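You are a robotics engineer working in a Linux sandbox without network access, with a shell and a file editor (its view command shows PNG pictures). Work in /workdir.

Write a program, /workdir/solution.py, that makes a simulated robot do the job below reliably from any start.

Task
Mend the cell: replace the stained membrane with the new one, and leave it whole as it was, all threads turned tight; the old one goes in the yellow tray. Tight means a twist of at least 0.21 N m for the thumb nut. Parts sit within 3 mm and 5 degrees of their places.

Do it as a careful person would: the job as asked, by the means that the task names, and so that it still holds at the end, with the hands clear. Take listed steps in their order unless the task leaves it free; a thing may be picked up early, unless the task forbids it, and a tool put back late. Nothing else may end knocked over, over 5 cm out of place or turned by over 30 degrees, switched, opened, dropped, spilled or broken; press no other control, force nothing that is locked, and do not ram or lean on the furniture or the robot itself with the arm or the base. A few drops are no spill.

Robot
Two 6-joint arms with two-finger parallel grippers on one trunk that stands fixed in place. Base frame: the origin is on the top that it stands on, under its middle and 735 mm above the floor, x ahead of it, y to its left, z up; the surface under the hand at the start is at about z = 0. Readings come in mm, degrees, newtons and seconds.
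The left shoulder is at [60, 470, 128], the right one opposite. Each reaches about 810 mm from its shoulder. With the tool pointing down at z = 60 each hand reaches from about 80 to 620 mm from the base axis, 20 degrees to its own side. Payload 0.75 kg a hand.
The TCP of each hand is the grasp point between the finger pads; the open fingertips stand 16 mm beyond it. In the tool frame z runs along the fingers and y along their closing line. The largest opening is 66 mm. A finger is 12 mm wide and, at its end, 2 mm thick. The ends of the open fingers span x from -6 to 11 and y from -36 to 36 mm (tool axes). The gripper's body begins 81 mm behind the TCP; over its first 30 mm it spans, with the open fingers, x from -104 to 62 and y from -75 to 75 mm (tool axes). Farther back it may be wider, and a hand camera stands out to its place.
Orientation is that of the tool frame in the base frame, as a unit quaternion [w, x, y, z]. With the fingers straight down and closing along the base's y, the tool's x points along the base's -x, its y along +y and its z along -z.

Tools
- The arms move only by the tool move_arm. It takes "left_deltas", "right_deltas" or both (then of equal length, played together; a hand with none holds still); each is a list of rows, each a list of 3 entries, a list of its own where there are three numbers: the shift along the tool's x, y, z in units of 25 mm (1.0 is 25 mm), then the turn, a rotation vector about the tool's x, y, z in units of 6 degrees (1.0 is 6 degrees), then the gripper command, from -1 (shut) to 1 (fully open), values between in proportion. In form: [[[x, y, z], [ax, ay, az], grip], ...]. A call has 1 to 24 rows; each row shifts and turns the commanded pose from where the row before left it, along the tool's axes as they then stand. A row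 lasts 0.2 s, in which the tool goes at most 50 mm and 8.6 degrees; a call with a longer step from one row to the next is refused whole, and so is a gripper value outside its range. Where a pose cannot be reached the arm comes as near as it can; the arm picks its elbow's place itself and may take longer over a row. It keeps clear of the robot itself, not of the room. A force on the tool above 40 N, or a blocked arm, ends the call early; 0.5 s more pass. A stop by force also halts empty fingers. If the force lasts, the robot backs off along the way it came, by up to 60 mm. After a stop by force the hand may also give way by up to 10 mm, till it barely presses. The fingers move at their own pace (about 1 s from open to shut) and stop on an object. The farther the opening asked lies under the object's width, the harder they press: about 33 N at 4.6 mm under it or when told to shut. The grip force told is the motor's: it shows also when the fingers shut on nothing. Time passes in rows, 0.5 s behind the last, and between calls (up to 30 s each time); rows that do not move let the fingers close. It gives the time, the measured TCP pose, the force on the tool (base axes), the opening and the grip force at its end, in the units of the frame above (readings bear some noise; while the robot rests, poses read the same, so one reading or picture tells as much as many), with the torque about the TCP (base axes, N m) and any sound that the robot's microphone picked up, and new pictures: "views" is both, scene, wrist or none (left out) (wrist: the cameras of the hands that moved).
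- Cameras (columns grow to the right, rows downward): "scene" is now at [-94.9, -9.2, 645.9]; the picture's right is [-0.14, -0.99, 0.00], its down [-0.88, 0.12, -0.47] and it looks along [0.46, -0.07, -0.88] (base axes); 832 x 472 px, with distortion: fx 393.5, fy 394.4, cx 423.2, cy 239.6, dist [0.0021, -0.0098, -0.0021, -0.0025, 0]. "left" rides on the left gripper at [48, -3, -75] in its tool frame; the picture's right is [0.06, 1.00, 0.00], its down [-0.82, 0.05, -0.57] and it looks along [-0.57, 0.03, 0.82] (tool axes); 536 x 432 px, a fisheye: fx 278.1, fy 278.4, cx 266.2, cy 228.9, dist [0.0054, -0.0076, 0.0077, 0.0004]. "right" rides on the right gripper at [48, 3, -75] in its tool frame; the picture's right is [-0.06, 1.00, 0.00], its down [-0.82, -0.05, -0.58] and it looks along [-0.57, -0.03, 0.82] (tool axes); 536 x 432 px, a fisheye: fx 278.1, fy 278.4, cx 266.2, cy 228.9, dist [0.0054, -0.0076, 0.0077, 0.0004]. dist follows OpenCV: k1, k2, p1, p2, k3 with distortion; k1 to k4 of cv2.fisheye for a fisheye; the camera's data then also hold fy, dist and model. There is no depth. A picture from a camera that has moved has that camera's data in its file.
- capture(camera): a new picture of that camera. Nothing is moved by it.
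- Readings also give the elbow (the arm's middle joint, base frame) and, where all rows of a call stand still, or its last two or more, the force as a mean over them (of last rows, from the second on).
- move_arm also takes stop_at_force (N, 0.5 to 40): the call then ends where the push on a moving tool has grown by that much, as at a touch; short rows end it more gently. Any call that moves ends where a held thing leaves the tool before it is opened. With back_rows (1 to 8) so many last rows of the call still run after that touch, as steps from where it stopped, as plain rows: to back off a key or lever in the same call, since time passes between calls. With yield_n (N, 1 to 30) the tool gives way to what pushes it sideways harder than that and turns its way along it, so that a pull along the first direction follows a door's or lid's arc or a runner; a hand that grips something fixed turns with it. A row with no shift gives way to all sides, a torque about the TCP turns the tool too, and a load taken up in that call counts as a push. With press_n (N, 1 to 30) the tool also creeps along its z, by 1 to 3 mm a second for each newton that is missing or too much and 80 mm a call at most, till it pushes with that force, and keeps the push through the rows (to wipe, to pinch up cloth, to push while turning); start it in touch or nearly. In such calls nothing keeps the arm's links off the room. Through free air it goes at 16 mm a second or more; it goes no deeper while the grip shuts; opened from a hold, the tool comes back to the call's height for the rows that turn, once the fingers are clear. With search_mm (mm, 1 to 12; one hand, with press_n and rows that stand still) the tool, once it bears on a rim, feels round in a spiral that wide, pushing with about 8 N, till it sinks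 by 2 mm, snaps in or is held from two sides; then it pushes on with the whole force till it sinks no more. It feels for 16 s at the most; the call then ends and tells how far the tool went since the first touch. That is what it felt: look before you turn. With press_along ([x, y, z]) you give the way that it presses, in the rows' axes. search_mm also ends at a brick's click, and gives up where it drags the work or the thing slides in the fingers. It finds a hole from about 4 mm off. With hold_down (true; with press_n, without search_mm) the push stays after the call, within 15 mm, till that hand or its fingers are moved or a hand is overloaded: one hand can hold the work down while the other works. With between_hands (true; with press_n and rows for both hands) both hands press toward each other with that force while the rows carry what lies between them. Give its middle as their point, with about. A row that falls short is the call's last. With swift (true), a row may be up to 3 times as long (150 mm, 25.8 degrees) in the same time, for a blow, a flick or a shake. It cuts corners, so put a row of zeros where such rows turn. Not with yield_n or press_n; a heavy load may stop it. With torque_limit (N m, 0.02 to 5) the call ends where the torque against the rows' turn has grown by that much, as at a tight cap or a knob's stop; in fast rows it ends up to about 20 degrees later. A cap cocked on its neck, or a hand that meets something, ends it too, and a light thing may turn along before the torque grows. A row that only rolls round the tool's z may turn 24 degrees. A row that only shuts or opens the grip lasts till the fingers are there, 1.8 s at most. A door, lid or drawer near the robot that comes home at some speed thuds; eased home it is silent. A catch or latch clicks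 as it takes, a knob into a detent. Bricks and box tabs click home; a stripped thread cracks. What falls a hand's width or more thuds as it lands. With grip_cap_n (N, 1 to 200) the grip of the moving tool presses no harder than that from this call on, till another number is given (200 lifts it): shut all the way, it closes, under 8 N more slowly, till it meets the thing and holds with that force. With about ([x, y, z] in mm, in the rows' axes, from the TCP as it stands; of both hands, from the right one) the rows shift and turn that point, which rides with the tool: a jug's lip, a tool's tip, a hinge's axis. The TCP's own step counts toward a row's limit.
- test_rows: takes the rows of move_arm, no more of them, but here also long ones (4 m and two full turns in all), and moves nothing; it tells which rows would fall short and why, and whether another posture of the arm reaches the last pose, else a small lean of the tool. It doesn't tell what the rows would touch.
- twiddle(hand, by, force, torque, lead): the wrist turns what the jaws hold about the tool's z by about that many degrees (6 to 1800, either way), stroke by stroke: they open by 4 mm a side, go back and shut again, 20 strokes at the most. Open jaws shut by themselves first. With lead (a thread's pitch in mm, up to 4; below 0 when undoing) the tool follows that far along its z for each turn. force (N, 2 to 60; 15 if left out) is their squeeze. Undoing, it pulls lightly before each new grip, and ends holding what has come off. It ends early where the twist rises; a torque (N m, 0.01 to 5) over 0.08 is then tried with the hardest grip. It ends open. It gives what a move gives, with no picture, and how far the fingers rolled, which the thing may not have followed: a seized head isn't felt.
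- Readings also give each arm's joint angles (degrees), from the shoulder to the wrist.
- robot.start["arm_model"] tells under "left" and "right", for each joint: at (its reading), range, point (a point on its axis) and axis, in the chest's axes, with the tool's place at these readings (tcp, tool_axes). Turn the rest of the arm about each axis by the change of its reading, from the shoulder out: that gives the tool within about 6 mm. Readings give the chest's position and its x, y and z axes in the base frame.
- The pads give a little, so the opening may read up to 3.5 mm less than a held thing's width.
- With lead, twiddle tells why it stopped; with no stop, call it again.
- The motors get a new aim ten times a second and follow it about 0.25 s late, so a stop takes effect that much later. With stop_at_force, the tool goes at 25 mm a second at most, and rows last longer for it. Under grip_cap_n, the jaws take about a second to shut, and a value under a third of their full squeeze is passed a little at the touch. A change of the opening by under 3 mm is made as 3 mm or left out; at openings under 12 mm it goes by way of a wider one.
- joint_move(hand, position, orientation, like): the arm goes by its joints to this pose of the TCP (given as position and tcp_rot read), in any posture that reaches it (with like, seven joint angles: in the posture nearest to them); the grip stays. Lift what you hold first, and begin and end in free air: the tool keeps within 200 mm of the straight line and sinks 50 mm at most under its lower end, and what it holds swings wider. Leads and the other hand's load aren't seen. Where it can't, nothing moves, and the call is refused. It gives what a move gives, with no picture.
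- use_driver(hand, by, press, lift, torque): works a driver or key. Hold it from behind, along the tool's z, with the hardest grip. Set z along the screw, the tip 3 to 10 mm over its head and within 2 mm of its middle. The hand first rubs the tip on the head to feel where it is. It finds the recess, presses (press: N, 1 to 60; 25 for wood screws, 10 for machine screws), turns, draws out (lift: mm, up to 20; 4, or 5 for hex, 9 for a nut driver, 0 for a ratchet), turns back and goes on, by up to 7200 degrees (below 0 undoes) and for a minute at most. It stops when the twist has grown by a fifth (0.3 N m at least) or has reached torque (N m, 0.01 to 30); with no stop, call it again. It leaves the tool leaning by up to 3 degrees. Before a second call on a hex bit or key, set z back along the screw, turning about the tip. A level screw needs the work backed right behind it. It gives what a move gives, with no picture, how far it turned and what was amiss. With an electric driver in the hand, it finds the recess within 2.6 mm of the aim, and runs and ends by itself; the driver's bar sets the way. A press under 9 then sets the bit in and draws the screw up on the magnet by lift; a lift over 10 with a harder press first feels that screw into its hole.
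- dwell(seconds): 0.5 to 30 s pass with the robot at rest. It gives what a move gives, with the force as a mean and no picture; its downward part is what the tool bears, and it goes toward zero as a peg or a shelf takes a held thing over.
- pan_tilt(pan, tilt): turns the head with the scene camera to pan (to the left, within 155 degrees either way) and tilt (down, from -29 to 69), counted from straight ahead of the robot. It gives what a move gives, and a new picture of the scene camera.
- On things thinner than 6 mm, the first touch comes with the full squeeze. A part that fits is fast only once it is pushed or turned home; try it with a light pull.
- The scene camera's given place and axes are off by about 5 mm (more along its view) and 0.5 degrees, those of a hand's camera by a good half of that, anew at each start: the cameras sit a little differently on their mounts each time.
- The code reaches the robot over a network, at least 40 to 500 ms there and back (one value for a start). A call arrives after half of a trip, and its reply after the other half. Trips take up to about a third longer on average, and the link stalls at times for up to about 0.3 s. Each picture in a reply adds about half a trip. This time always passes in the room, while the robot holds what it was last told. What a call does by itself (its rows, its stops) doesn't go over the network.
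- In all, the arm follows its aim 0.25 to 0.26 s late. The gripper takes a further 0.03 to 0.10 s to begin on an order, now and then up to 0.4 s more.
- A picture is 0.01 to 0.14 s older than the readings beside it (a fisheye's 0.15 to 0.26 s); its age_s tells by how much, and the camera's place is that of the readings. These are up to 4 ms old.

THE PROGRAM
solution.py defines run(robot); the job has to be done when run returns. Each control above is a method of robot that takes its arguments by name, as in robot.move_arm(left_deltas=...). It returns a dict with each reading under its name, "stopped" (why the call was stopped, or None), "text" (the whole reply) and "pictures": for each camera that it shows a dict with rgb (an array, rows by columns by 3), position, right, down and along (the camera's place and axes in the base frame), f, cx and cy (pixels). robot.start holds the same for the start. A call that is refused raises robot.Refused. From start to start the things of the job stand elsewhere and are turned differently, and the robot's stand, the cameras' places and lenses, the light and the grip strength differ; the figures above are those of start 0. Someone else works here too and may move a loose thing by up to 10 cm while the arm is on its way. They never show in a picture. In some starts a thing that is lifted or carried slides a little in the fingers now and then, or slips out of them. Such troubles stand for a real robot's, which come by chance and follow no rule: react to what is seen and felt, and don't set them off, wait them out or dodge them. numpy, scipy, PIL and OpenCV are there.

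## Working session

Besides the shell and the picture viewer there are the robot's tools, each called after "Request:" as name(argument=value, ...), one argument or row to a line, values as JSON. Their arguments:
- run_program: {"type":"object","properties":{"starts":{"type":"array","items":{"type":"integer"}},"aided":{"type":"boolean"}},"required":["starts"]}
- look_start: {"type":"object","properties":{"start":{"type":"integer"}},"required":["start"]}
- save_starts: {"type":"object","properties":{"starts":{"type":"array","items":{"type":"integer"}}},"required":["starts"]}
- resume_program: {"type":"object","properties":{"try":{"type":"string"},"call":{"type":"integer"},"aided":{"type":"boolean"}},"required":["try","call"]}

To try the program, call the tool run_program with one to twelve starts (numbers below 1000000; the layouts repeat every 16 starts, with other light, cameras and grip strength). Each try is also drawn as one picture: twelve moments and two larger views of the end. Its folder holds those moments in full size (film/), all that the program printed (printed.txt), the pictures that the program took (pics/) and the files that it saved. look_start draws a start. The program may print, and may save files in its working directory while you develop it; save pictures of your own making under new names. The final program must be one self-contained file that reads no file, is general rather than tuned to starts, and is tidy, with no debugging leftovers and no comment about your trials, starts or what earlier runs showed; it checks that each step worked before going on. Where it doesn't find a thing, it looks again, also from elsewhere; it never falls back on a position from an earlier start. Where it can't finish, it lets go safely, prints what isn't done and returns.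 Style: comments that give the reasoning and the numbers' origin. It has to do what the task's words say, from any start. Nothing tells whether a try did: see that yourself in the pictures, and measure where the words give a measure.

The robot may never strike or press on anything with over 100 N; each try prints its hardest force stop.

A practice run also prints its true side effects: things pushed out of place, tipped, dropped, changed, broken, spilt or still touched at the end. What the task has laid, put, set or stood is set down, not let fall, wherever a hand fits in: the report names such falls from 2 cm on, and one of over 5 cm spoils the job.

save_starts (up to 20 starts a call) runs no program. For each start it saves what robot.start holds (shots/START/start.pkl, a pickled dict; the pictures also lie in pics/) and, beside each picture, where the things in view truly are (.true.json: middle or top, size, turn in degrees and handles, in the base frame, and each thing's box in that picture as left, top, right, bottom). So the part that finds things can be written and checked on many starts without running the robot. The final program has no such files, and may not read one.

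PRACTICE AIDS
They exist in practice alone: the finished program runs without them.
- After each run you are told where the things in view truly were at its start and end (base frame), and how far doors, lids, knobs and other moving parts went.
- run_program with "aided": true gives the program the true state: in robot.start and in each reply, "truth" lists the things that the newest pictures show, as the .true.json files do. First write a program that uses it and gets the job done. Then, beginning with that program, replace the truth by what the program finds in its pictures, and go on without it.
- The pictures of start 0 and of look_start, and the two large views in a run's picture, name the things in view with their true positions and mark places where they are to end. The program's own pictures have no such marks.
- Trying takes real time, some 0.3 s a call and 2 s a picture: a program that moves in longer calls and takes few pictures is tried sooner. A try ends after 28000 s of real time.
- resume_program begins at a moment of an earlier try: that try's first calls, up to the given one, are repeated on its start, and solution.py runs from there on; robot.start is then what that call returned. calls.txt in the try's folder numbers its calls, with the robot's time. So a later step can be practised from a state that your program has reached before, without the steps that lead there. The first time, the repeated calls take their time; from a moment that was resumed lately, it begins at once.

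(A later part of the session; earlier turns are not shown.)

```bash
cd /workdir && ls && wc -l src/*.py dev/*.py && cat src/00_head.py src/10_geom.py
```

```text
dev
pics
runs
shots
solution.py
src
start0
     8 src/00_head.py
    84 src/10_geom.py
   245 src/20_vision.py
   167 src/30_things.py
    63 src/35_table.py
   281 src/40_arm.py
   413 src/50_job.py
    71 dev/ba.py
    36 dev/base0.py
    13 dev/dbg.py
   107 dev/harness.py
    24 dev/job_collect.py
    19 dev/kin0.py
     2 dev/lib.py
    11 dev/mont.py
    14 dev/rect.py
    15 dev/t1.py
    17 dev/t10.py
    11 dev/t11.py
    11 dev/t12.py
    41 dev/t13.py
    36 dev/t14.py
    18 dev/t15.py
    29 dev/t16.py
     8 dev/t2.py
    24 dev/t3.py
    22 dev/t4.py
    17 dev/t5.py
    49 dev/t6.py
    39 dev/t7.py
     5 dev/t8.py
     9 dev/t9.py
   155 dev/vis0.py
  2064 total
from collections import namedtuple
from functools import partial

import cv2
import numpy as np
from scipy.spatial.transform import Rotation


# ---------------------------------------------------------------- geometry

def pose(R=None, p=(0, 0, 0)):
    T = np.eye(4)
    T[:3, 3] = p
    if R is not None:
        T[:3, :3] = R
    return T


def shift(x=0.0, y=0.0, z=0.0):
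    return pose(None, (x, y, z))


def inv(T):
    return pose(T[:3, :3].T, -T[:3, :3].T @ T[:3, 3])


def app(T, P):
    return np.asarray(P, float) @ T[:3, :3].T + T[:3, 3]


def rot(v):
    return Rotation.from_rotvec(v).as_matrix()


def rotvec(R):
    return Rotation.from_matrix(R[:3, :3]).as_rotvec()


def turn(axis, degrees):
    return pose(rot(np.eye(3)['xyz'.index(axis)] * np.radians(degrees)))


def flat(x, y, z, yaw):
    """A level pose."""
    return shift(x, y, z) @ turn('z', yaw)


def yaw_of(T):
    return np.degrees(np.arctan2(T[1, 0], T[0, 0]))


def levelled(T, z):
    return flat(T[0, 3], T[1, 3], z, yaw_of(T))


def like(T, other):
    """T, or T turned half round, whichever points more like the other; the things look the same both ways."""
    return T if T[:3, 0] @ other[:3, 0] >= 0 else T @ turn('z', 180)


def tilt_of(T):
    return np.degrees(np.arccos(np.clip(T[2, 2], -1, 1)))


def wrap(angle, period=360):
    return (angle + period / 2) % period - period / 2


def nudge(T, x):
    """T after a small shift x[:3] and turn x[3:] in its own axes."""
    return T @ pose(rot(x[3:]), x[:3])


def gap(A, B):
    """The nudge that takes A to B."""
    D = inv(A) @ B
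    return np.r_[D[:3, 3], rotvec(D)]


def spread(xy, z, tilt, yaw):
    """Standard deviations of a pose, from mm and degrees."""
    return np.r_[xy, xy, z, np.radians([tilt, tilt, yaw])]


def orthonormal(R):
    u, _, vt = np.linalg.svd(np.asarray(R, float))
    return u @ vt


DOWN = turn('x', 180)  # takes a level frame to a tool that points down
```

```bash
cd /workdir && cat src/40_arm.py
```

```text
# ---------------------------------------------------------------- arms

JOINTS = [0, 1, 3, 4, 5, 6]  # the third of the seven listed joints is a dummy
TIP = 15.5                   # the fingertips' ends beyond the TCP
TIP_X = 3.0                  # their middle along the tool's x (they span -1 to 7)
REACH = 555                  # from the shoulder, with the tool upright and the elbow still well bent
FRICTION = np.radians([0.4, 0.9, -0.9, 0.4, 0.4, 0.5])  # each joint sticks within this of its aim


def finger_points(opening, side):
    """Tool-frame ends of a fingertip's three outline edges (end, back, belly), as its camera sees them."""
    P = np.array([[7.14, -0.18, 15.4], [-1.11, -0.24, 15.27], [8.76, 1.96, 14.75],
                  [11.54, 7.37, 1.43], [-14.79, 3.54, -22.44]])
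    P[:, 1] = side * (P[:, 1] + opening / 2)
    return P


def finger_shape(opening):
    shape = Shape()
    for side in (-1, 1):
        a, b, c, d, e = finger_points(opening, side)
        shape.line(0.85 * a + 0.15 * b, 0.15 * a + 0.85 * b, 0.9)
        shape.line(0.85 * c + 0.15 * d, d, 1.5)
        shape.line(0.95 * b + 0.05 * e, e, 4.5)
    return shape


class Trouble(Exception):
    """A step did not work."""


class Chain:
    """An arm's kinematics, from the arm_model of the start."""

    def __init__(self, model, chest):
        self.q0 = np.radians(model['at'])[JOINTS]
        self.limits = np.radians(model['range'])[JOINTS]
        self.axes = np.array(model['axis'], float)[JOINTS]
        self.axes /= np.linalg.norm(self.axes, axis=1)[:, None]
        self.points = app(chest, model['point'])[JOINTS]
        self.axes = self.axes @ chest[:3, :3].T
        self.T0 = chest @ pose(orthonormal(np.array(model['tool_axes']).T), model['tcp'])

    def forward(self, q):
        """The tool's pose, its Jacobian and the joints' places."""
        M, axes, points = np.eye(4), [], []
        for R, axis, point in zip(rot(self.axes * (q - self.q0)[:, None]), self.axes, self.points):
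            axes.append(M[:3, :3] @ axis)
            points.append(app(M, point))
            M = M @ pose(R, point - R @ point)
        T, axes, points = M @ self.T0, np.array(axes), np.array(points)
        return T, np.vstack([np.cross(axes, T[:3, 3] - points).T, axes.T]), points

    def inverse(self, T, q):
        for _ in range(40):
            F, J, _ = self.forward(q)
            error = np.r_[T[:3, 3] - F[:3, 3], rotvec(T[:3, :3] @ F[:3, :3].T)]
            step = np.linalg.lstsq(J, error, rcond=1e-6)[0]
            q = q + step * min(1, 0.4 / (np.abs(step).max() + 1e-12))
            if np.abs(step).max() < 1e-5:
                break
        return q


class Calibration:
    """A Kalman filter over what the readings leave out, and over the cell's place.

    For each arm: 6 joint zeros, the sag of shoulder and elbow, a shift of the whole arm and a
    turn of the camera on its mount. Then the cell's x, y and yaw.
    """
    PER_ARM = 14

    def __init__(self):
        arm = np.r_[np.radians([1.5, 2.5, 2.5, 3, 3, 2, 1, 1.5]), 3, 3, 3, np.radians([0.25] * 3)]
        self.x = np.zeros(2 * self.PER_ARM + 3)
        self.cov = np.diag(np.r_[arm, arm, 8, 8, 1.5] ** 2)

    def cell(self, x=None):
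        cx, cy, yaw = (self.x if x is None else x)[-3:]
        return flat(cx, cy, 0, yaw)

    def jacobian(self, predict):
        C = predict(self.x)
        return C, np.stack([gap(C, predict(self.x + e * 1e-5)) * 1e5 for e in np.eye(len(self.x))], 1)

    def update(self, J, prior, change, posterior):
        """Takes in that a pose with this Jacobian and prior covariance was found to differ by change."""
        gain = self.cov @ J.T @ np.linalg.inv(prior)
        self.x = self.x + gain @ change
        self.cov = self.cov - gain @ (prior - posterior) @ gain.T


class Arm:
    """One arm, moved in true base coordinates."""
    MOST_TRIM = spread(6, 14, 2, 2)

    def __init__(self, robot, side, calibration):
        self.robot, self.side, self.cal = robot, side, calibration
        self.sign = 1 if side == 'left' else -1
        self.own = slice(0, Calibration.PER_ARM) if side == 'left' else slice(Calibration.PER_ARM, -3)
        start = robot.start
        self.chain = Chain(start['arm_model'][side], pose(np.array(start['chest axes']).T, start['chest position']))
        self.shoulder = self.chain.points[1]
        self.read(start)
        self.command = self.reading
        self.grip = 1.0
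        self.mounted = False
        self.held, self.hold = None, None  # the thing in the fingers, and its pose in the tool's frame
        self.trim = np.array([0, 0, 3.0, 0, 0, 0])  # added to each aim, against the sag
        self.mount = inv(self.reading) @ View(start['pictures'][side]).T
        # The readings' error about the TCP is some millimetres only, which ties the joint zeros together.
        _, J = self.cal.jacobian(self.where)
        prior = J[:3] @ self.cal.cov @ J[:3].T
        self.cal.update(J[:3], prior, np.zeros(3), np.linalg.inv(np.linalg.inv(prior) + np.eye(3) / 6 ** 2))

    def read(self, reply):
        w, x, y, z = reply[self.side + '_tcp_rot']
        self.reply = reply
        self.reading = pose(Rotation.from_quat([x, y, z, w]).as_matrix(), reply[self.side + '_position'])
        self.q = self.chain.inverse(self.reading, np.radians(reply[self.side + '_joint angles'])[JOINTS])
        self.opening = reply[self.side + '_opening']
        self.force = np.array(reply[self.side + '_ft_force'])
        self.moment = np.array(reply[self.side + '_moment'])
        return reply

    # ---- between readings and the true pose

    def true_pose(self, q, x):
        x = x[self.own]
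        reach = np.linalg.norm((self.chain.forward(q)[2] - self.shoulder)[:, :2], axis=1)
        sag = np.array([0, x[6] * reach[4] / 500, x[7] * (reach[4] - reach[2]) / 300, 0, 0, 0])
        return shift(*x[8:11]) @ self.chain.forward(q + x[:6] + sag)[0]

    def where(self, x=None):
        return self.true_pose(self.q, self.cal.x if x is None else x)

    def camera(self, x=None):
        """The camera's pose in the tool's frame; the turn is about the fingertips, which are seen."""
        x = (self.cal.x if x is None else x)[self.own]
        return shift(z=TIP) @ pose(rot(x[11:14])) @ shift(z=-TIP) @ self.mount

    def aim(self, T):
        """The command that brings the tool to the true pose T."""
        T = pose(rot(self.trim[3:]) @ T[:3, :3], T[:3, 3] + self.trim[:3])
        goal = self.chain.inverse(T, self.q)
        q = goal
        for _ in range(3):
            q = q + goal - self.chain.inverse(self.true_pose(q, self.cal.x), goal)
        return self.chain.forward(q)[0]

    def distance(self, T):
        return np.linalg.norm(T[:2, 3] - self.shoulder[:2])

    def facing(self, T):
        """T, or T turned half round, whichever has its x (the camera's side) towards the shoulder."""
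        return T if T[:2, 0] @ (self.shoulder[:2] - T[:2, 3]) >= 0 else T @ turn('z', 180)

    # ---- motion

    def play(self, poses, **options):
        """Commands these poses, one a row. Returns why it stopped, or None."""
        for first in range(0, len(poses), 24):
            rows = []
            for T in poses[first:first + 24]:
                step = gap(self.command, T)
                rows.append([list(step[:3] / 25), list(np.degrees(step[3:]) / 6), self.grip])
                self.command = T
            stopped = self.read(self.robot.move_arm(**{self.side + '_deltas': rows}, **options))['stopped']
            if stopped:
                self.command = self.reading
                if 'torque_limit' not in options:
                    raise Trouble(stopped)
                return stopped

    @staticmethod
    def between(A, B, step):
        d = gap(A, B)
        n = int(np.ceil(max(1e-6, np.linalg.norm(d[:3]) / step, np.degrees(np.linalg.norm(d[3:])) / 7)))
        return [nudge(A, d * (k + 1) / n) for k in range(n)]

    def past_friction(self, goal, before):
        """The command that makes each joint that comes from before stop at the goal, not short of it."""
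        q = self.chain.inverse(goal, self.q)
        way = q - self.chain.inverse(before, self.q)
        return self.chain.forward(q + np.abs(FRICTION) * np.clip(way / np.radians(0.15), -1, 1))[0]

    def go(self, *stations, step=30, rest=0):
        """Straight through these true poses."""
        if abs(wrap(self.roll_at(stations[0])) - self.roll_at()) > 120:  # the short way may cross the wrist's stop
            self.roll(wrap(self.roll_at(stations[0])) - self.roll_at())
        poses, before = [self.command], self.reading
        for T in stations:
            goal = self.aim(T)
            poses += self.between(poses[-1], self.past_friction(goal, before @ self.sag()), step)
            before = goal @ inv(self.sag())
        self.play(poses[1:] + poses[-1:] * rest)

    def sag(self):
        """From the pose as read to the command that would hold it there, in the tool's frame."""
        return inv(self.reading) @ pose(rot(self.trim[3:]) @ self.reading[:3, :3], self.reading[:3, 3] + self.trim[:3])

    def roll_at(self, T=None):
        """The last joint's angle, now or at the pose T."""
        return np.degrees((self.q if T is None else self.chain.inverse(T, self.q))[5])

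    def roll(self, degrees, step=23, rise=0.0, **options):
        """Rolls the wrist; above 0 is clockwise from above."""
        n = max(1, int(np.ceil(abs(degrees) / step)))
        return self.play([shift(z=rise * k / n) @ self.command @ turn('z', degrees * k / n) for k in range(1, n + 1)], **options)

    def wiggle(self, centre, size):
        """A dying swing of the aim, which leaves each joint in the middle of its friction."""
        q = self.chain.inverse(centre, self.q)
        swings = np.linspace(size, 0.7, 9) * (-1.0) ** np.arange(9)
        return [self.chain.forward(q + a * FRICTION)[0] for a in np.r_[swings, -0.35, 0]]

    def error(self, T):
        """The shift and turn, in base axes, from where the tool is to T."""
        now = self.where()
        return np.r_[T[:3, 3] - now[:3, 3], rotvec(T[:3, :3] @ now[:3, :3].T)]

    def settle(self, T, across=1.0, along=1.5, tries=6, size=1.4):
        """Goes to T and corrects until the readings agree, sideways and in height. Tells whether they do."""
        for k in range(tries):
            goal = self.aim(T)
            self.play(self.between(self.command, goal, 10) + self.wiggle(goal, size))
            error = self.error(T)
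            # A turn counts by what it comes to at a plate's holes.
            if np.hypot(*error[:2]) + STUD_U * abs(error[5]) < across and abs(error[2]) < along:
                return True
            self.trim = np.clip(self.trim + error * (0.9 if k == 0 else 0.55), -self.MOST_TRIM, self.MOST_TRIM)
        return False

    def set_jaws(self, opening):
        """For the moves to come."""
        self.grip = float(np.clip(opening / 33 - 1, -1, 1))

    def jaws(self, opening, **options):
        self.set_jaws(opening)
        self.play([self.command] * 2, **options)

    # ---- sight

    def eye(self):
        return self.where() @ self.camera()

    def picture(self):
        view = View(self.robot.capture(camera=self.side)['pictures'][self.side])
        rows, cols = np.indices((view.h, view.w))
        view.blind = np.hypot(cols - view.c[0], rows - view.c[1]) > 285  # the fisheye's rim
        for side in (-1, 1):
            a, b, c, d, e = finger_points(self.opening, side)
            outline = [a, c, c + 2 * (d - c), [14, side * 120, -20], [-20, side * 120, -70], b + 2.2 * (e - b), b]
            view.blind |= view.cover(app(inv(self.camera()), outline))
        return view

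    def find_mount(self):
        """Places the camera by the fingertips in its picture."""
        view = View(self.robot.capture(camera=self.side)['pictures'][self.side])
        found = fit(view, finger_shape(self.opening), inv(self.mount), np.diag(spread(3, 3, 0.25, 0.25) ** 2))
        if found.quality > 0.7:
            self.mount = inv(found.C)
        return found.quality > 0.7

    def look(self, view, shape, T, doubt, near=None, least=0.4):
        """The true pose of a thing believed at T, or None. T may be a function of the filter's state."""
        place = T if callable(T) else lambda x: T
        C0, J = self.cal.jacobian(lambda x: inv(self.where(x) @ self.camera(x)) @ place(x))
        # What the filter's model leaves over is about 0.3 mm and 0.1 degrees.
        prior = J @ self.cal.cov @ J.T + np.diag(doubt ** 2 + spread(0.3, 0.3, 0.1, 0.1) ** 2)
        start = C0 if np.diag(prior)[:3].max() < 0.7 ** 2 else None
        if near is not None:
            start = search(view, shape, inv(self.eye()) @ near, np.diag(spread(1.5, 3, 2, 1) ** 2))
        found = fit(view, shape, C0, prior, start)
        change = gap(C0, found.C)
        if found.quality < least or found.count < 10 or change @ np.linalg.solve(prior, change) > 40:
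            return None
        self.cal.update(J, prior, change, found.cov)
        return self.eye() @ found.C
```

```bash
cd /workdir && cat src/50_job.py
```

```text
# ---------------------------------------------------------------- the job

CLEAR = 114         # fingertips and what they hold travel at this height, over the nuts (102)
PITCH = 1.5         # of the studs' thread
ROLL = 165          # the wrist rolls 175 degrees either way


class Job:
    def __init__(self, robot):
        self.robot, self.cal = robot, Calibration()
        self.arms = [Arm(robot, side, self.cal) for side in ('left', 'right')]
        self.old = plate('stained membrane', 48, 6, (0.93, 0.83, 0.63), (88, 40))
        self.new = plate('new membrane', 48, 6, (1.05, 1.05, 1.05))
        self.covers = [plate('seal frame', 50, 6, (1.0, 0.39, 0.31), (76, 32)),
                       plate('feed spacer', 52, 7, (0.27, 0.48, 0.94), (76, 32)),
                       plate('cover block', 54, 16, (0.95, 0.92, 0.8)),
                       plate('clamp plate', 56, 8, (0.85, 0.86, 0.87))]
        self.nuts = {u: nut('thumb nut') for u in (STUD_U, -STUD_U)}
        self.tray = tray()
        self.stack = [self.old] + self.covers   # the plates on the cell, from the bottom up
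        self.screwed = set(self.nuts)           # the studs that have their nut
        self.pile = []                          # the plates laid aside, from the bottom up
        self.rest = None                        # where the new membrane's rest is
        self.places = {}                        # spots kept free: name -> (thing, arms, pose)
        self.scene_fix = np.eye(4)
        self.at_work, self.knows_cell = None, []

    def steps(self):
        steps = [('find the cell, the tray and the new membrane', self.survey)]
        steps += [('take off a thumb nut', partial(self.nut_off, u)) for u in self.nuts]
        steps += [('take off the ' + p.name, partial(self.plate_off, p)) for p in self.covers[::-1]]
        steps += [('lay the stained membrane in the tray', self.scrap)]
        steps += [('put on the ' + p.name, partial(self.plate_on, p)) for p in [self.new] + self.covers]
        steps += [('screw on a thumb nut', partial(self.nut_on, u)) for u in self.nuts]
        steps += [('tighten a thumb nut', partial(self.tighten, u)) for u in self.nuts]
        return steps

    # ---- getting about

    def nearest(self, T):
        return min(self.arms, key=lambda arm: arm.distance(T))

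    def arm_for(self, source, goal):
        """An arm that reaches both places, the one nearer to the cell first; or None."""
        arms = sorted(self.arms, key=lambda arm: arm.distance(self.cal.cell()))
        return next((arm for arm in arms if max(arm.distance(source), arm.distance(goal)) < REACH), None)

    def travel(self, arm, T, rest=3):
        """To the tool pose T, over everything on the table."""
        if self.at_work not in (None, arm):
            self.park(self.at_work)
        self.at_work = arm
        now = arm.where()
        under = TIP if arm.held is None else max(TIP, app(arm.hold, arm.held.corners())[:, 2].max())
        stations = [T]
        if np.linalg.norm(T[:2, 3] - now[:2, 3]) > 25:
            a, b = (shift(z=max(0, CLEAR + under - P[2, 3])) @ P for P in (now, T))
            way = b[:2, 3] - a[:2, 3]
            closest = a[:2, 3] + np.clip(-a[:2, 3] @ way / (way @ way), 0, 1) * way
            stations = [a, b, T]
            if np.linalg.norm(closest) < 110:  # round the camera's mast
                stations.insert(1, pose(b[:3, :3], (130, closest[1], b[2, 3])))
        arm.go(*stations, rest=rest)

    def park(self, arm):
        """To its own side, where it hides nothing from the scene camera."""
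        self.at_work = arm
        self.travel(arm, flat(200, arm.sign * 330, 270, arm.sign * 110) @ DOWN, rest=0)
        self.at_work = None

    # ---- looking

    def scene(self):
        view = View(self.robot.capture(camera='scene')['pictures']['scene'])
        return view, self.scene_fix @ view.T

    def seek(self, thing, heights, least):
        """Looks for a thing all over the table, ahead and then to both sides."""
        for pan in (0, 25, -25):
            view = View(self.robot.pan_tilt(pan=pan, tilt=69)['pictures']['scene'])
            score, T, z = spot(view, self.scene_fix @ view.T, thing, heights, (200, 0), 420, spread(2, 1, 0.5, 2))[0]
            if score > least:
                break
        if pan:
            self.robot.pan_tilt(pan=0, tilt=69)
        if score <= least:
            raise Trouble('the %s is not to be seen' % thing.name)
        thing.T = levelled(T if thing.T is None else like(T, thing.T), z)

    def survey(self):
        for arm in self.arms:
            self.park(arm)
        cell = whole_cell(self.stack)
        self.seek(cell, [0], 0.38)
        self.seek(self.tray, [0], 0.3)
        self.seek(self.new, [18, 0], 0.25)
        self.new.T = like(self.new.T, cell.T)
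        self.rest = levelled(self.new.T, 0)
        self.cal.x[-3:] = cell.T[0, 3], cell.T[1, 3], yaw_of(cell.T)
        for arm in {self.nearest(self.stud(u)) for u in self.nuts} | {self.nearest(cell.T)}:
            self.learn_cell(arm)
        # The scene camera is off by up to 15 mm, but much alike for all things.
        self.scene_fix = shift(*(self.cal.cell() - cell.T)[:3, 3])
        self.tray.T, self.new.T, self.rest = (self.scene_fix @ T for T in (self.tray.T, self.new.T, self.rest))
        self.plan_places()

    def stud(self, u):
        return self.cal.cell() @ shift(u)

    def height(self):
        return SEAT + sum(p.height for p in self.stack)

    def look_at_cell(self, arm, view, doubt=np.zeros(6), near=None):
        return arm.look(view, cell_shape(self.stack, self.screwed), self.cal.cell, doubt, near)

    def learn_cell(self, arm):
        """Looks at the cell from several sides, which tells its place and this arm's errors."""
        good = 0
        for u, v, z, yaw in ((40, 0, 185, 0), (70, 0, 135, 0), (40, 40, 135, 30), (40, -30, 150, -30), (15, 0, 135, 0)):
            self.travel(arm, arm.facing(self.cal.cell()) @ flat(u, arm.sign * v, z, arm.sign * yaw) @ DOWN)
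            arm.mounted = arm.mounted or arm.find_mount()
            view, near = arm.picture(), None
            if not good and arm not in self.knows_cell and self.screwed == set(self.nuts):
                _, near, _ = spot(view, arm.eye(), whole_cell(self.stack), [0], self.cal.x[-3:-1], 60, spread(3, 6, 3, 3))[0]
                near = like(near, self.cal.cell())
            good += self.look_at_cell(arm, view, near=near) is not None
        if good < 3 or not arm.mounted:
            raise Trouble('the %s hand does not make out the cell' % arm.side)
        self.knows_cell.append(arm)

    def low_things(self):
        """The corners of what is known to lie on the table."""
        loose = [self.tray, self.old, self.new] + self.covers + [n for u, n in self.nuts.items() if u not in self.screwed]
        lying = [t for t in loose if t not in self.stack and not any(t is arm.held for arm in self.arms)]
        return [app(t.T, t.corners()) for t in lying] + [app(self.rest, block(110, 70, 0, 18))]

    def plan_places(self):
        """Keeps spots free: one that both arms reach, one for the pile and one for each nut."""
        cell = self.cal.cell()
        wanted = [('between', self.new, self.arms, cell)]
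        if self.arm_for(cell, self.tray.T) and self.arm_for(self.new.T, cell):
            wanted = []
        wanted += [('pile', self.covers[-1], [self.nearest(cell)], cell)]
        wanted += [(u, n, [self.nearest(self.stud(u))], self.stud(u)) for u, n in self.nuts.items()]
        table = Table(*self.scene(), cell, self.low_things())
        for name, thing, arms, near in wanted:
            T = table.room(thing, arms, near)
            if T is not None:
                self.places[name] = thing, T
                table.reserve(thing, T)

    def room(self, name, thing, arms):
        """The spot kept under this name if it is still free, else the nearest that is."""
        near = self.places.pop(name, (thing, self.cal.cell()))[1]
        table = Table(*self.scene(), self.cal.cell(), self.low_things())
        free = table.room(thing, arms, near)
        for other, T in self.places.values():
            table.reserve(other, T)
        T = table.room(thing, arms, near)
        if free is None:
            raise Trouble('there is no room for the ' + thing.name)
        return free if T is None else T

    def find(self, arm, thing):
        """Finds a thing that should lie about under the hand camera."""
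        view = arm.picture()
        heights = {round(thing.T[2, 3]), 0}
        score, T, z = spot(view, arm.eye(), thing, heights, thing.T[:2, 3], 130, spread(3, 3, 2, 3))[0]
        if score < 0.25:
            return False
        if thing.length == thing.width:
            T = T @ turn('z', yaw_of(thing.T) - yaw_of(T))
        T = like(T, thing.T)
        T = arm.look(view, thing.shape, levelled(T, z), spread(10, 0.3, 0.3, 5), near=T)
        if T is not None:
            thing.T = levelled(T, z)
        return T is not None

    def look_again(self, arm, thing):
        """Whether the thing still lies where it did; takes its place more exactly."""
        view = arm.picture()
        T = arm.look(view, thing.shape, thing.T, spread(2.5, 0.3, 0.3, 2))
        if T is None or thing.match(view, inv(arm.eye()) @ T) < 0.3:
            return False
        thing.T = levelled(T, thing.T[2, 3])
        return True

    def measure(self, arm, view=None):
        """Takes the pose of the held thing in the fingers, which may have slid along them or pitched."""
        view, thing = view or arm.picture(), arm.held
        for scale in (1, 4):
            # The jaws fix it across them, so it can only shift along x and z and turn about y.
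            doubt = np.r_[1.5 * scale, 0.7, 1.2 * scale, np.radians([1, 1.5 * scale, 0.7])]
            found = fit(view, thing.shape, inv(arm.camera()) @ arm.hold, np.diag(doubt ** 2))
            if found.quality > 0.4 and thing.match(view, found.C) > 0.3:
                arm.hold = arm.camera() @ found.C
                return
        raise Trouble('the %s is not to be seen in the fingers' % thing.name)

    # ---- taking and putting

    @staticmethod
    def grip_pose(arm, thing, T):
        if thing.length == thing.width:
            return arm.facing(T) @ shift(z=NUT_HEAD + TIP) @ DOWN
        # The tips stay above whatever the plate lies on.
        return arm.facing(T) @ shift(GRIP_U, 0, max(1.5, thing.height - 10) + TIP) @ DOWN

    def shut_on(self, arm, thing, T):
        """Grips the thing at T from just above it."""
        G = self.grip_pose(arm, thing, T)
        arm.go(shift(z=3) @ G, step=8)
        arm.settle(G, across=2.0, along=0.7, tries=7)
        if np.abs(arm.error(G)[:3]).max() > 2.5:
            raise Trouble('the fingers do not get down beside the ' + thing.name)
        arm.jaws(0)
        # The pads give by up to 3.5 mm.
        if not -3.5 < arm.opening - thing.width < 0.6:
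            raise Trouble('the fingers have missed the ' + thing.name)
        arm.held, arm.hold = thing, inv(G) @ T
        arm.hold[[0, 2], 3] = (inv(arm.where()) @ T)[[0, 2], 3]

    def take(self, arm, thing):
        """Takes up a thing from the table."""
        arm.set_jaws(thing.width + 14)
        self.travel(arm, shift(z=max(70, CLEAR + TIP - self.grip_pose(arm, thing, thing.T)[2, 3])) @ self.grip_pose(arm, thing, thing.T))
        arm.mounted = arm.mounted or arm.find_mount()
        if not self.find(arm, thing):
            raise Trouble('the %s is not where it was' % thing.name)
        for above in (50, 20):
            self.travel(arm, shift(z=above) @ self.grip_pose(arm, thing, thing.T))
            if not self.look_again(arm, thing):
                raise Trouble('the %s has been moved' % thing.name)
        self.shut_on(arm, thing, thing.T)
        arm.go(shift(z=35) @ arm.where(), step=10, rest=2)
        self.measure(arm)

    def take_from_cell(self, arm, thing):
        if arm not in self.knows_cell:
            self.learn_cell(arm)
        arm.set_jaws(thing.width + 14)
        for u, z in ((60, 135), (GRIP_U + 10, 125)):
            self.travel(arm, arm.facing(self.cal.cell()) @ shift(u, 0, z) @ DOWN)
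            seen = self.look_at_cell(arm, arm.picture())
        if seen is None:
            raise Trouble('the cell does not look as it should')
        thing.T = self.cal.cell() @ shift(z=self.height() - thing.height)
        self.shut_on(arm, thing, thing.T)
        self.stack.remove(thing)
        arm.go(shift(z=CLEAR - thing.T[2, 3]) @ self.grip_pose(arm, thing, thing.T), step=6, rest=2)
        self.measure(arm)

    def held_pose(self, arm):
        return arm.where() @ arm.hold

    def lower(self, arm, T):
        """Lowers the held thing until it rests at T."""
        for beyond in (1.5, 4, 7):
            arm.go(shift(z=-beyond) @ T @ inv(arm.hold), step=4, rest=1)
            if self.held_pose(arm)[2, 3] < T[2, 3] + 1.2:
                return
        raise Trouble('the %s does not go down to its place' % arm.held.name)

    def release(self, arm, T):
        thing = arm.held
        thing.T = levelled(self.held_pose(arm), T[2, 3])
        # The arm's push is taken back first, or the fingers would sink as they open.
        arm.play(arm.between(arm.command, arm.aim(arm.where()), 10))
        arm.jaws(thing.width + 10)
        arm.held = None

    def put(self, arm, T):
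        """Sets the held thing down at T."""
        thing, T = arm.held, like(T, self.held_pose(arm))
        self.travel(arm, shift(z=35) @ T @ inv(arm.hold))
        self.measure(arm)
        arm.go(shift(z=9) @ T @ inv(arm.hold), step=8)
        arm.settle(shift(z=6) @ T @ inv(arm.hold), across=1.5, along=2, tries=3)
        self.lower(arm, T)
        self.release(arm, T)
        arm.go(shift(z=40) @ arm.where(), step=10, rest=3)
        if not self.look_again(arm, thing):
            raise Trouble('the %s does not lie as it was put' % thing.name)

    # ---- the plates

    def plate_off(self, thing):
        arm = self.nearest(self.cal.cell())
        self.take_from_cell(arm, thing)
        if self.pile:
            T = self.pile[-1].T @ shift(z=self.pile[-1].height)
        else:
            T = self.room('pile', thing, [arm])
        self.put(arm, T)
        self.pile.append(thing)

    def scrap(self):
        cell = self.cal.cell()
        arm = self.arm_for(cell, self.tray.T)
        self.take_from_cell(arm or self.nearest(cell), self.old)
        if arm is None:
            self.put(self.nearest(cell), self.room('between', self.old, self.arms))
            arm = self.nearest(self.tray.T)
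            self.take(arm, self.old)
        self.seek(self.tray, [0], 0.3)
        self.put(arm, self.tray.T @ shift(z=4))

    def plate_on(self, thing):
        cell = self.cal.cell()
        arm = self.arm_for(thing.T, cell)
        if arm is None:
            self.take(self.nearest(thing.T), thing)
            self.put(self.at_work, self.room('between', thing, self.arms))
            arm = self.nearest(cell)
        if not self.stack:
            arm.set_jaws(66)
            self.learn_cell(arm)
        self.take(arm, thing)
        if thing in self.pile:
            self.pile.remove(thing)
        self.onto_studs(arm)
        self.slide_home(arm)

    def sight_stud(self, arm):
        """Measures the held plate and, through its near hole, the stud. Returns the cell's pose."""
        view, thing = arm.picture(), arm.held
        self.measure(arm, view)
        C = inv(arm.camera()) @ arm.hold
        hidden = np.zeros_like(view.blind)
        hole = ~hidden
        for z in (0, thing.height):
            rim = Shape()
            rim.ring(STUD_U * np.sign(arm.hold[0, 0]), 4.6, z)
            hole &= view.cover(app(C, rim.P), 0)
            hidden |= view.cover(app(C, corners_of(LENGTH, thing.width, z)))
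        view.blind |= hidden & ~hole
        # The plate's weight bends the arm a little further than the filter knows.
        seen = self.look_at_cell(arm, view, spread(0.6, 0.3, 0, 0))
        return like(self.cal.cell() if seen is None else levelled(seen, 0), self.held_pose(arm))

    def onto_studs(self, arm):
        cell = like(self.cal.cell(), self.held_pose(arm))
        self.travel(arm, cell @ shift(z=CLEAR) @ inv(arm.hold))
        self.measure(arm)
        for attempt in range(8):
            arm.settle(cell @ shift(z=STUD_TOP + 7) @ inv(arm.hold), across=1.0, along=2, tries=3)
            cell = self.sight_stud(arm)
            arm.settle(cell @ shift(z=STUD_TOP + 4) @ inv(arm.hold), across=0.6, along=2, tries=5)
            for depth in (1, 5):
                goal = arm.aim(cell @ shift(z=STUD_TOP - depth) @ inv(arm.hold))
                arm.play(arm.between(arm.command, goal, 10) + arm.wiggle(goal, 1.4))
            if self.held_pose(arm)[2, 3] < STUD_TOP - 3:
                return
            arm.go(cell @ shift(z=STUD_TOP + 7) @ inv(arm.hold), step=6, rest=2)
            self.measure(arm)
        raise Trouble('the %s does not go onto the studs' % arm.held.name)

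    def slide_home(self, arm):
        thing = arm.held
        T = like(self.cal.cell(), self.held_pose(arm)) @ shift(z=self.height())
        self.lower(arm, T)
        self.release(arm, T)
        self.stack.append(thing)
        arm.go(arm.facing(T) @ shift(GRIP_U, 0, CLEAR + TIP - T[2, 3]) @ DOWN, step=10, rest=3)
        view = arm.picture()
        seen = arm.look(view, thing.shape, T, spread(0.8, 0.4, 0.3, 0.6))
        if seen is None or thing.match(view, inv(arm.eye()) @ seen) < 0.3:
            raise Trouble('the %s does not lie on the cell as it should' % thing.name)

    # ---- the nuts

    def onto_nut(self, arm, u):
        """Brings the open fingers round the nut on this stud. Returns the tool's pose."""
        arm.set_jaws(42)
        G = self.grip_pose(arm, self.nuts[u], self.stud(u) @ shift(z=self.height()))
        self.travel(arm, shift(z=26) @ G)
        self.look_at_cell(arm, arm.picture(), spread(0.5, 0, 0, 0.4))
        G = self.grip_pose(arm, self.nuts[u], self.stud(u) @ shift(z=self.height() + 1))
        arm.go(shift(z=4) @ G, step=8)
        arm.settle(G, across=1.0, along=1.5)
        return G

    def nut_off(self, u):
        arm, thing = self.nearest(self.stud(u)), self.nuts[u]
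        G = self.onto_nut(arm, u)
        home, centre = arm.roll_at(), arm.aim(G)
        for stroke in range(14):
            arm.roll(ROLL - arm.roll_at())
            arm.jaws(0)
            low = arm.where()[2, 3]
            # Told to rise by 16 mm, the soft arm pulls with some 10 N; only a free nut lets it.
            arm.play([shift(z=16) @ arm.command])
            arm.roll(-2 * ROLL)
            if arm.where()[2, 3] > low + 6:
                break
            arm.play([shift(z=-16 + PITCH * 2 * ROLL / 360) @ arm.command])
            arm.jaws(40)
        else:
            raise Trouble('a thumb nut does not come off')
        self.screwed.remove(u)
        arm.held, arm.hold = thing, inv(self.grip_pose(arm, thing, G @ DOWN)) @ G @ DOWN
        arm.play([shift(z=12) @ arm.command])
        arm.roll(home - arm.roll_at())
        self.measure(arm)
        self.put(arm, self.room(u, thing, [arm]))

    def nut_on(self, u):
        raise Trouble('not written')

    def tighten(self, u):
        raise Trouble('not written')
```

```bash
cd /workdir && cat dev/harness.py dev/build.sh dev/dbg.py
```

```text
# ======== development harness (not part of the final program)
import os, traceback, time as _time
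LOG=[]; STATE=dict(calls=0,t=0.,truth={},n=0)
class Proxy:
    def __init__(s,robot): s.r=robot; s.start=robot.start; s.Refused=robot.Refused
    def __getattr__(s,name):
        f=getattr(s.r,name)
        def call(**k):
            STATE['calls']+=1
            r=f(**k); STATE['t']=r.get('time_s',STATE['t'])
            if r.get('truth'): STATE['truth']=r['truth']
            if r.get('pictures'): STATE['pic']=list(r['pictures'].values())[0]
            if r.get('stopped'): say('STOPPED',r['stopped'])
            for l in r.get('text','').split('\n'):
                if 'sound' in l.lower() or 'heard' in l.lower() or 'short' in l.lower(): say('TEXT',l[:200])
            return r
        return call
def say(*a): print('[%d %.0f]'%(STATE['calls'],STATE['t']),*a)
def d6(d): return '%s %s'%(np.round(d[:3],1),np.round(np.degrees(d[3:]),1))
def truth_of(name,near):
    c=[t for t in STATE['truth'] if t['name']==name and 'centre' in t]
    if not c: return ''
    t=min(c,key=lambda t:np.linalg.norm(np.array(t['centre'][:2])-near[:2,3])); return 'true %s z%s yaw %s tilt %s'%(t['centre'][:2],t['foot_top_z'][0],t['yaw'],t['tilt'])
_fit=fit
def fit(view,shape,C0,cov,start=None):
    f=_fit(view,shape,C0,cov,start); STATE['fit']=(f,C0,cov,shape,view); return f
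def keep(tag,arm,ok,**k):
    f,C0,cov,shape,view=STATE['fit']
    LOG.append(dict(tag=tag,call=STATE['calls'],ok=ok,side=arm.side,pic={a:b for a,b in STATE['pic'].items() if a!='rgb'},C=f.C,C0=C0,cov=cov,quality=f.quality,P=shape.visible(f.C)[0].astype(np.float32),
        q=arm.q,where=arm.where(),camera=arm.camera(),mount=arm.mount,opening=arm.opening,hold=arm.hold,truth=[t for t in STATE['truth'] if any(w in t['name'] for w in('membrane','nut','frame','feed','block','clamp','tray'))],**k))
def patch(cls,name):
    def deco(g):
        f=getattr(cls,name); setattr(cls,name,lambda s,*a,**k:g(f,s,*a,**k))
    return deco
@patch(Arm,'look')
def _(f,s,view,shape,T,*a,**k):
    r=f(s,view,shape,T,*a,**k); ft,C0,cov,_,_=STATE['fit']; d=gap(C0,ft.C)
    say('  look','cell' if callable(T) else 'thing','OK' if r is not None else 'FAIL','q %.2f n %d chi %.0f'%(ft.quality,ft.count,d@np.linalg.solve(cov,d)),d6(d),'' if r is None else r[:3,3].round(1))
    keep('cell' if callable(T) else 'thing',s,r is not None); return r
@patch(Arm,'settle')
def _(f,s,T,*a,**k):
    c=STATE['calls']; r=f(s,T,*a,**k); say('  settle',r,STATE['calls']-c,'err',d6(s.error(T)),'trim',d6(s.trim)); return r
@patch(Arm,'find_mount')
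def _(f,s):
    r=f(s); say('  mount',r,'%.2f'%STATE['fit'][0].quality,s.mount[:3,3].round(1)); return r
@patch(Arm,'jaws')
def _(f,s,o,**k):
    r=f(s,o,**k); say('  jaws',o,'->',s.opening,s.reply[s.side+'_finger_force'],'at',s.where()[:3,3].round(1),'F',s.force,'Mz',s.moment[2]); return r
@patch(Arm,'roll')
def _(f,s,d,*a,**k):
    r=f(s,d,*a,**k); say('  roll %.0f -> %.1f'%(d,s.roll_at()),'at',s.where()[:3,3].round(1),'F',s.force,'Mz',s.moment[2],'open',s.opening); return r
@patch(Job,'measure')
def _(f,s,arm,*a,**k):
    H=arm.hold; ok=False
    try: r=f(s,arm,*a,**k); ok=True; return r
    finally:
        ft=STATE['fit'][0]; say('  measure',arm.held.name,'OK' if ok else 'FAIL','q %.2f m %.2f'%(ft.quality,arm.held.match(STATE['fit'][4],ft.C)),d6(gap(H,arm.hold)),'at',s.held_pose(arm)[:3,3].round(1),truth_of(arm.held.name,s.held_pose(arm))); keep('held',arm,ok,name=arm.held.name)
_spot=spot
def spot(view,camera,thing,*a,**k):
    r=_spot(view,camera,thing,*a,**k); far=[x[0] for x in r if np.linalg.norm(x[1][:2,3]-r[0][1][:2,3])>25]
    say('  spot',thing.name,'%.2f (%.2f)'%(r[0][0],max(far,default=0)),r[0][1][:3,3].round(1),'yaw %.1f z %g'%(yaw_of(r[0][1]),r[0][2]),truth_of(thing.name,r[0][1])); return r
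@patch(Job,'lower')
def _(f,s,arm,T):
    c=STATE['calls']
    try: return f(s,arm,T)
    finally: say('  lower',STATE['calls']-c,d6(gap(T,s.held_pose(arm))),'F',arm.force)
@patch(Job,'room')
def _(f,s,*a):
    r=f(s,*a); say('  room',a[0],r[:2,3],round(yaw_of(r))); return r
def checkpoint(job,k):
    r=job.robot; job.robot=None; rep=[a.reply for a in job.arms]
    for a in job.arms: a.robot=None; a.reply=None
    def plain(o,seen):
        if isinstance(o,(Thing,Arm,Job,Calibration,Chain,Shape)):
            if id(o) not in seen: seen[id(o)]=None; seen[id(o)]=(type(o).__name__,{n:plain(v,seen) for n,v in o.__dict__.items()})
            return ('REF',id(o))
        if isinstance(o,(list,tuple)): return type(o)(plain(v,seen) for v in o)
        if isinstance(o,dict): return {n:plain(v,seen) for n,v in o.items()}
        return o
    seen={}; root=plain(job,seen)
    pickle.dump((root,seen,k,STATE['calls']),open('ck_%s.pkl'%k,'wb'))
    job.robot=r
    for a,x in zip(job.arms,rep): a.robot=r; a.reply=x
def restore(path,robot):
    root,seen,k,calls=pickle.load(open(path,'rb')); objs={i:object.__new__(globals()[v[0]]) for i,v in seen.items()}
    def build(o):
        if isinstance(o,tuple) and len(o)==2 and isinstance(o[0],str) and o[0]=='REF': return objs[o[1]]
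        if isinstance(o,(list,tuple)): return type(o)(build(v) for v in o)
        if isinstance(o,dict): return {n:build(v) for n,v in o.items()}
        return o
    for i,v in seen.items(): objs[i].__dict__.update(build(v[1]))
    job=build(root); job.robot=robot
    for a in job.arms: a.robot=robot
    STATE['calls']=calls; return job,k
def run(robot):
    robot=Proxy(robot)
    try:
        if RESUME: job,first=restore('/workdir/runs/'+RESUME,robot)
        else: job,first=Job(robot),0
        if 'experiment' in globals(): return experiment(job)
        for k,(what,step) in enumerate(job.steps()):
            if k<first: continue
            if k>first or not RESUME: checkpoint(job,k)
            say('STEP',k,what); step()
        say('DONE')
    except Exception: say('EXC',traceback.format_exc()[-1500:])
    finally: pickle.dump(LOG,open('log.pkl','wb'))
#!/bin/bash
# usage: build.sh [resume ck path or -] [extra files]
cd /workdir; r=${1:--}; shift
{ cat src/*.py dev/dbg.py; if [ "$r" = - ]; then echo "RESUME=None"; else echo "RESUME='$r'"; fi; cat dev/harness.py "$@"; } > solution.py
python3 -c "exec(open('solution.py').read())" && echo built
import pickle
np.set_printoptions(precision=2, suppress=True, linewidth=200)
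def draw(view,C,shape,sc=2,img=None,col=(0,255,0)):
    im=cv2.resize(view.rgb,None,fx=sc,fy=sc,interpolation=cv2.INTER_CUBIC) if img is None else img
    P,D=shape.visible(C); U=view.px(app(C,P)); ok=view.clear(U)[0]
    for u,o in zip(U,ok): cv2.circle(im,tuple(int(round(((x+.5)*sc-.5)*16)) for x in u),14,col if o else (255,0,0),-1,cv2.LINE_AA,4)
    return im
def save(name,ims,cols=2):
    h=max(i.shape[0] for i in ims); w=max(i.shape[1] for i in ims)
    W=np.zeros((h*((len(ims)+cols-1)//cols),w*cols,3),np.uint8)
    for k,i in enumerate(ims): W[h*(k//cols):h*(k//cols)+i.shape[0],w*(k%cols):w*(k%cols)+i.shape[1]]=i
    cv2.imwrite(name,W[...,::-1])
def desc(T): return '%s yaw %.2f tilt %s'%(T[:3,3],yaw_of(T),np.degrees(T[:2,2]))
```

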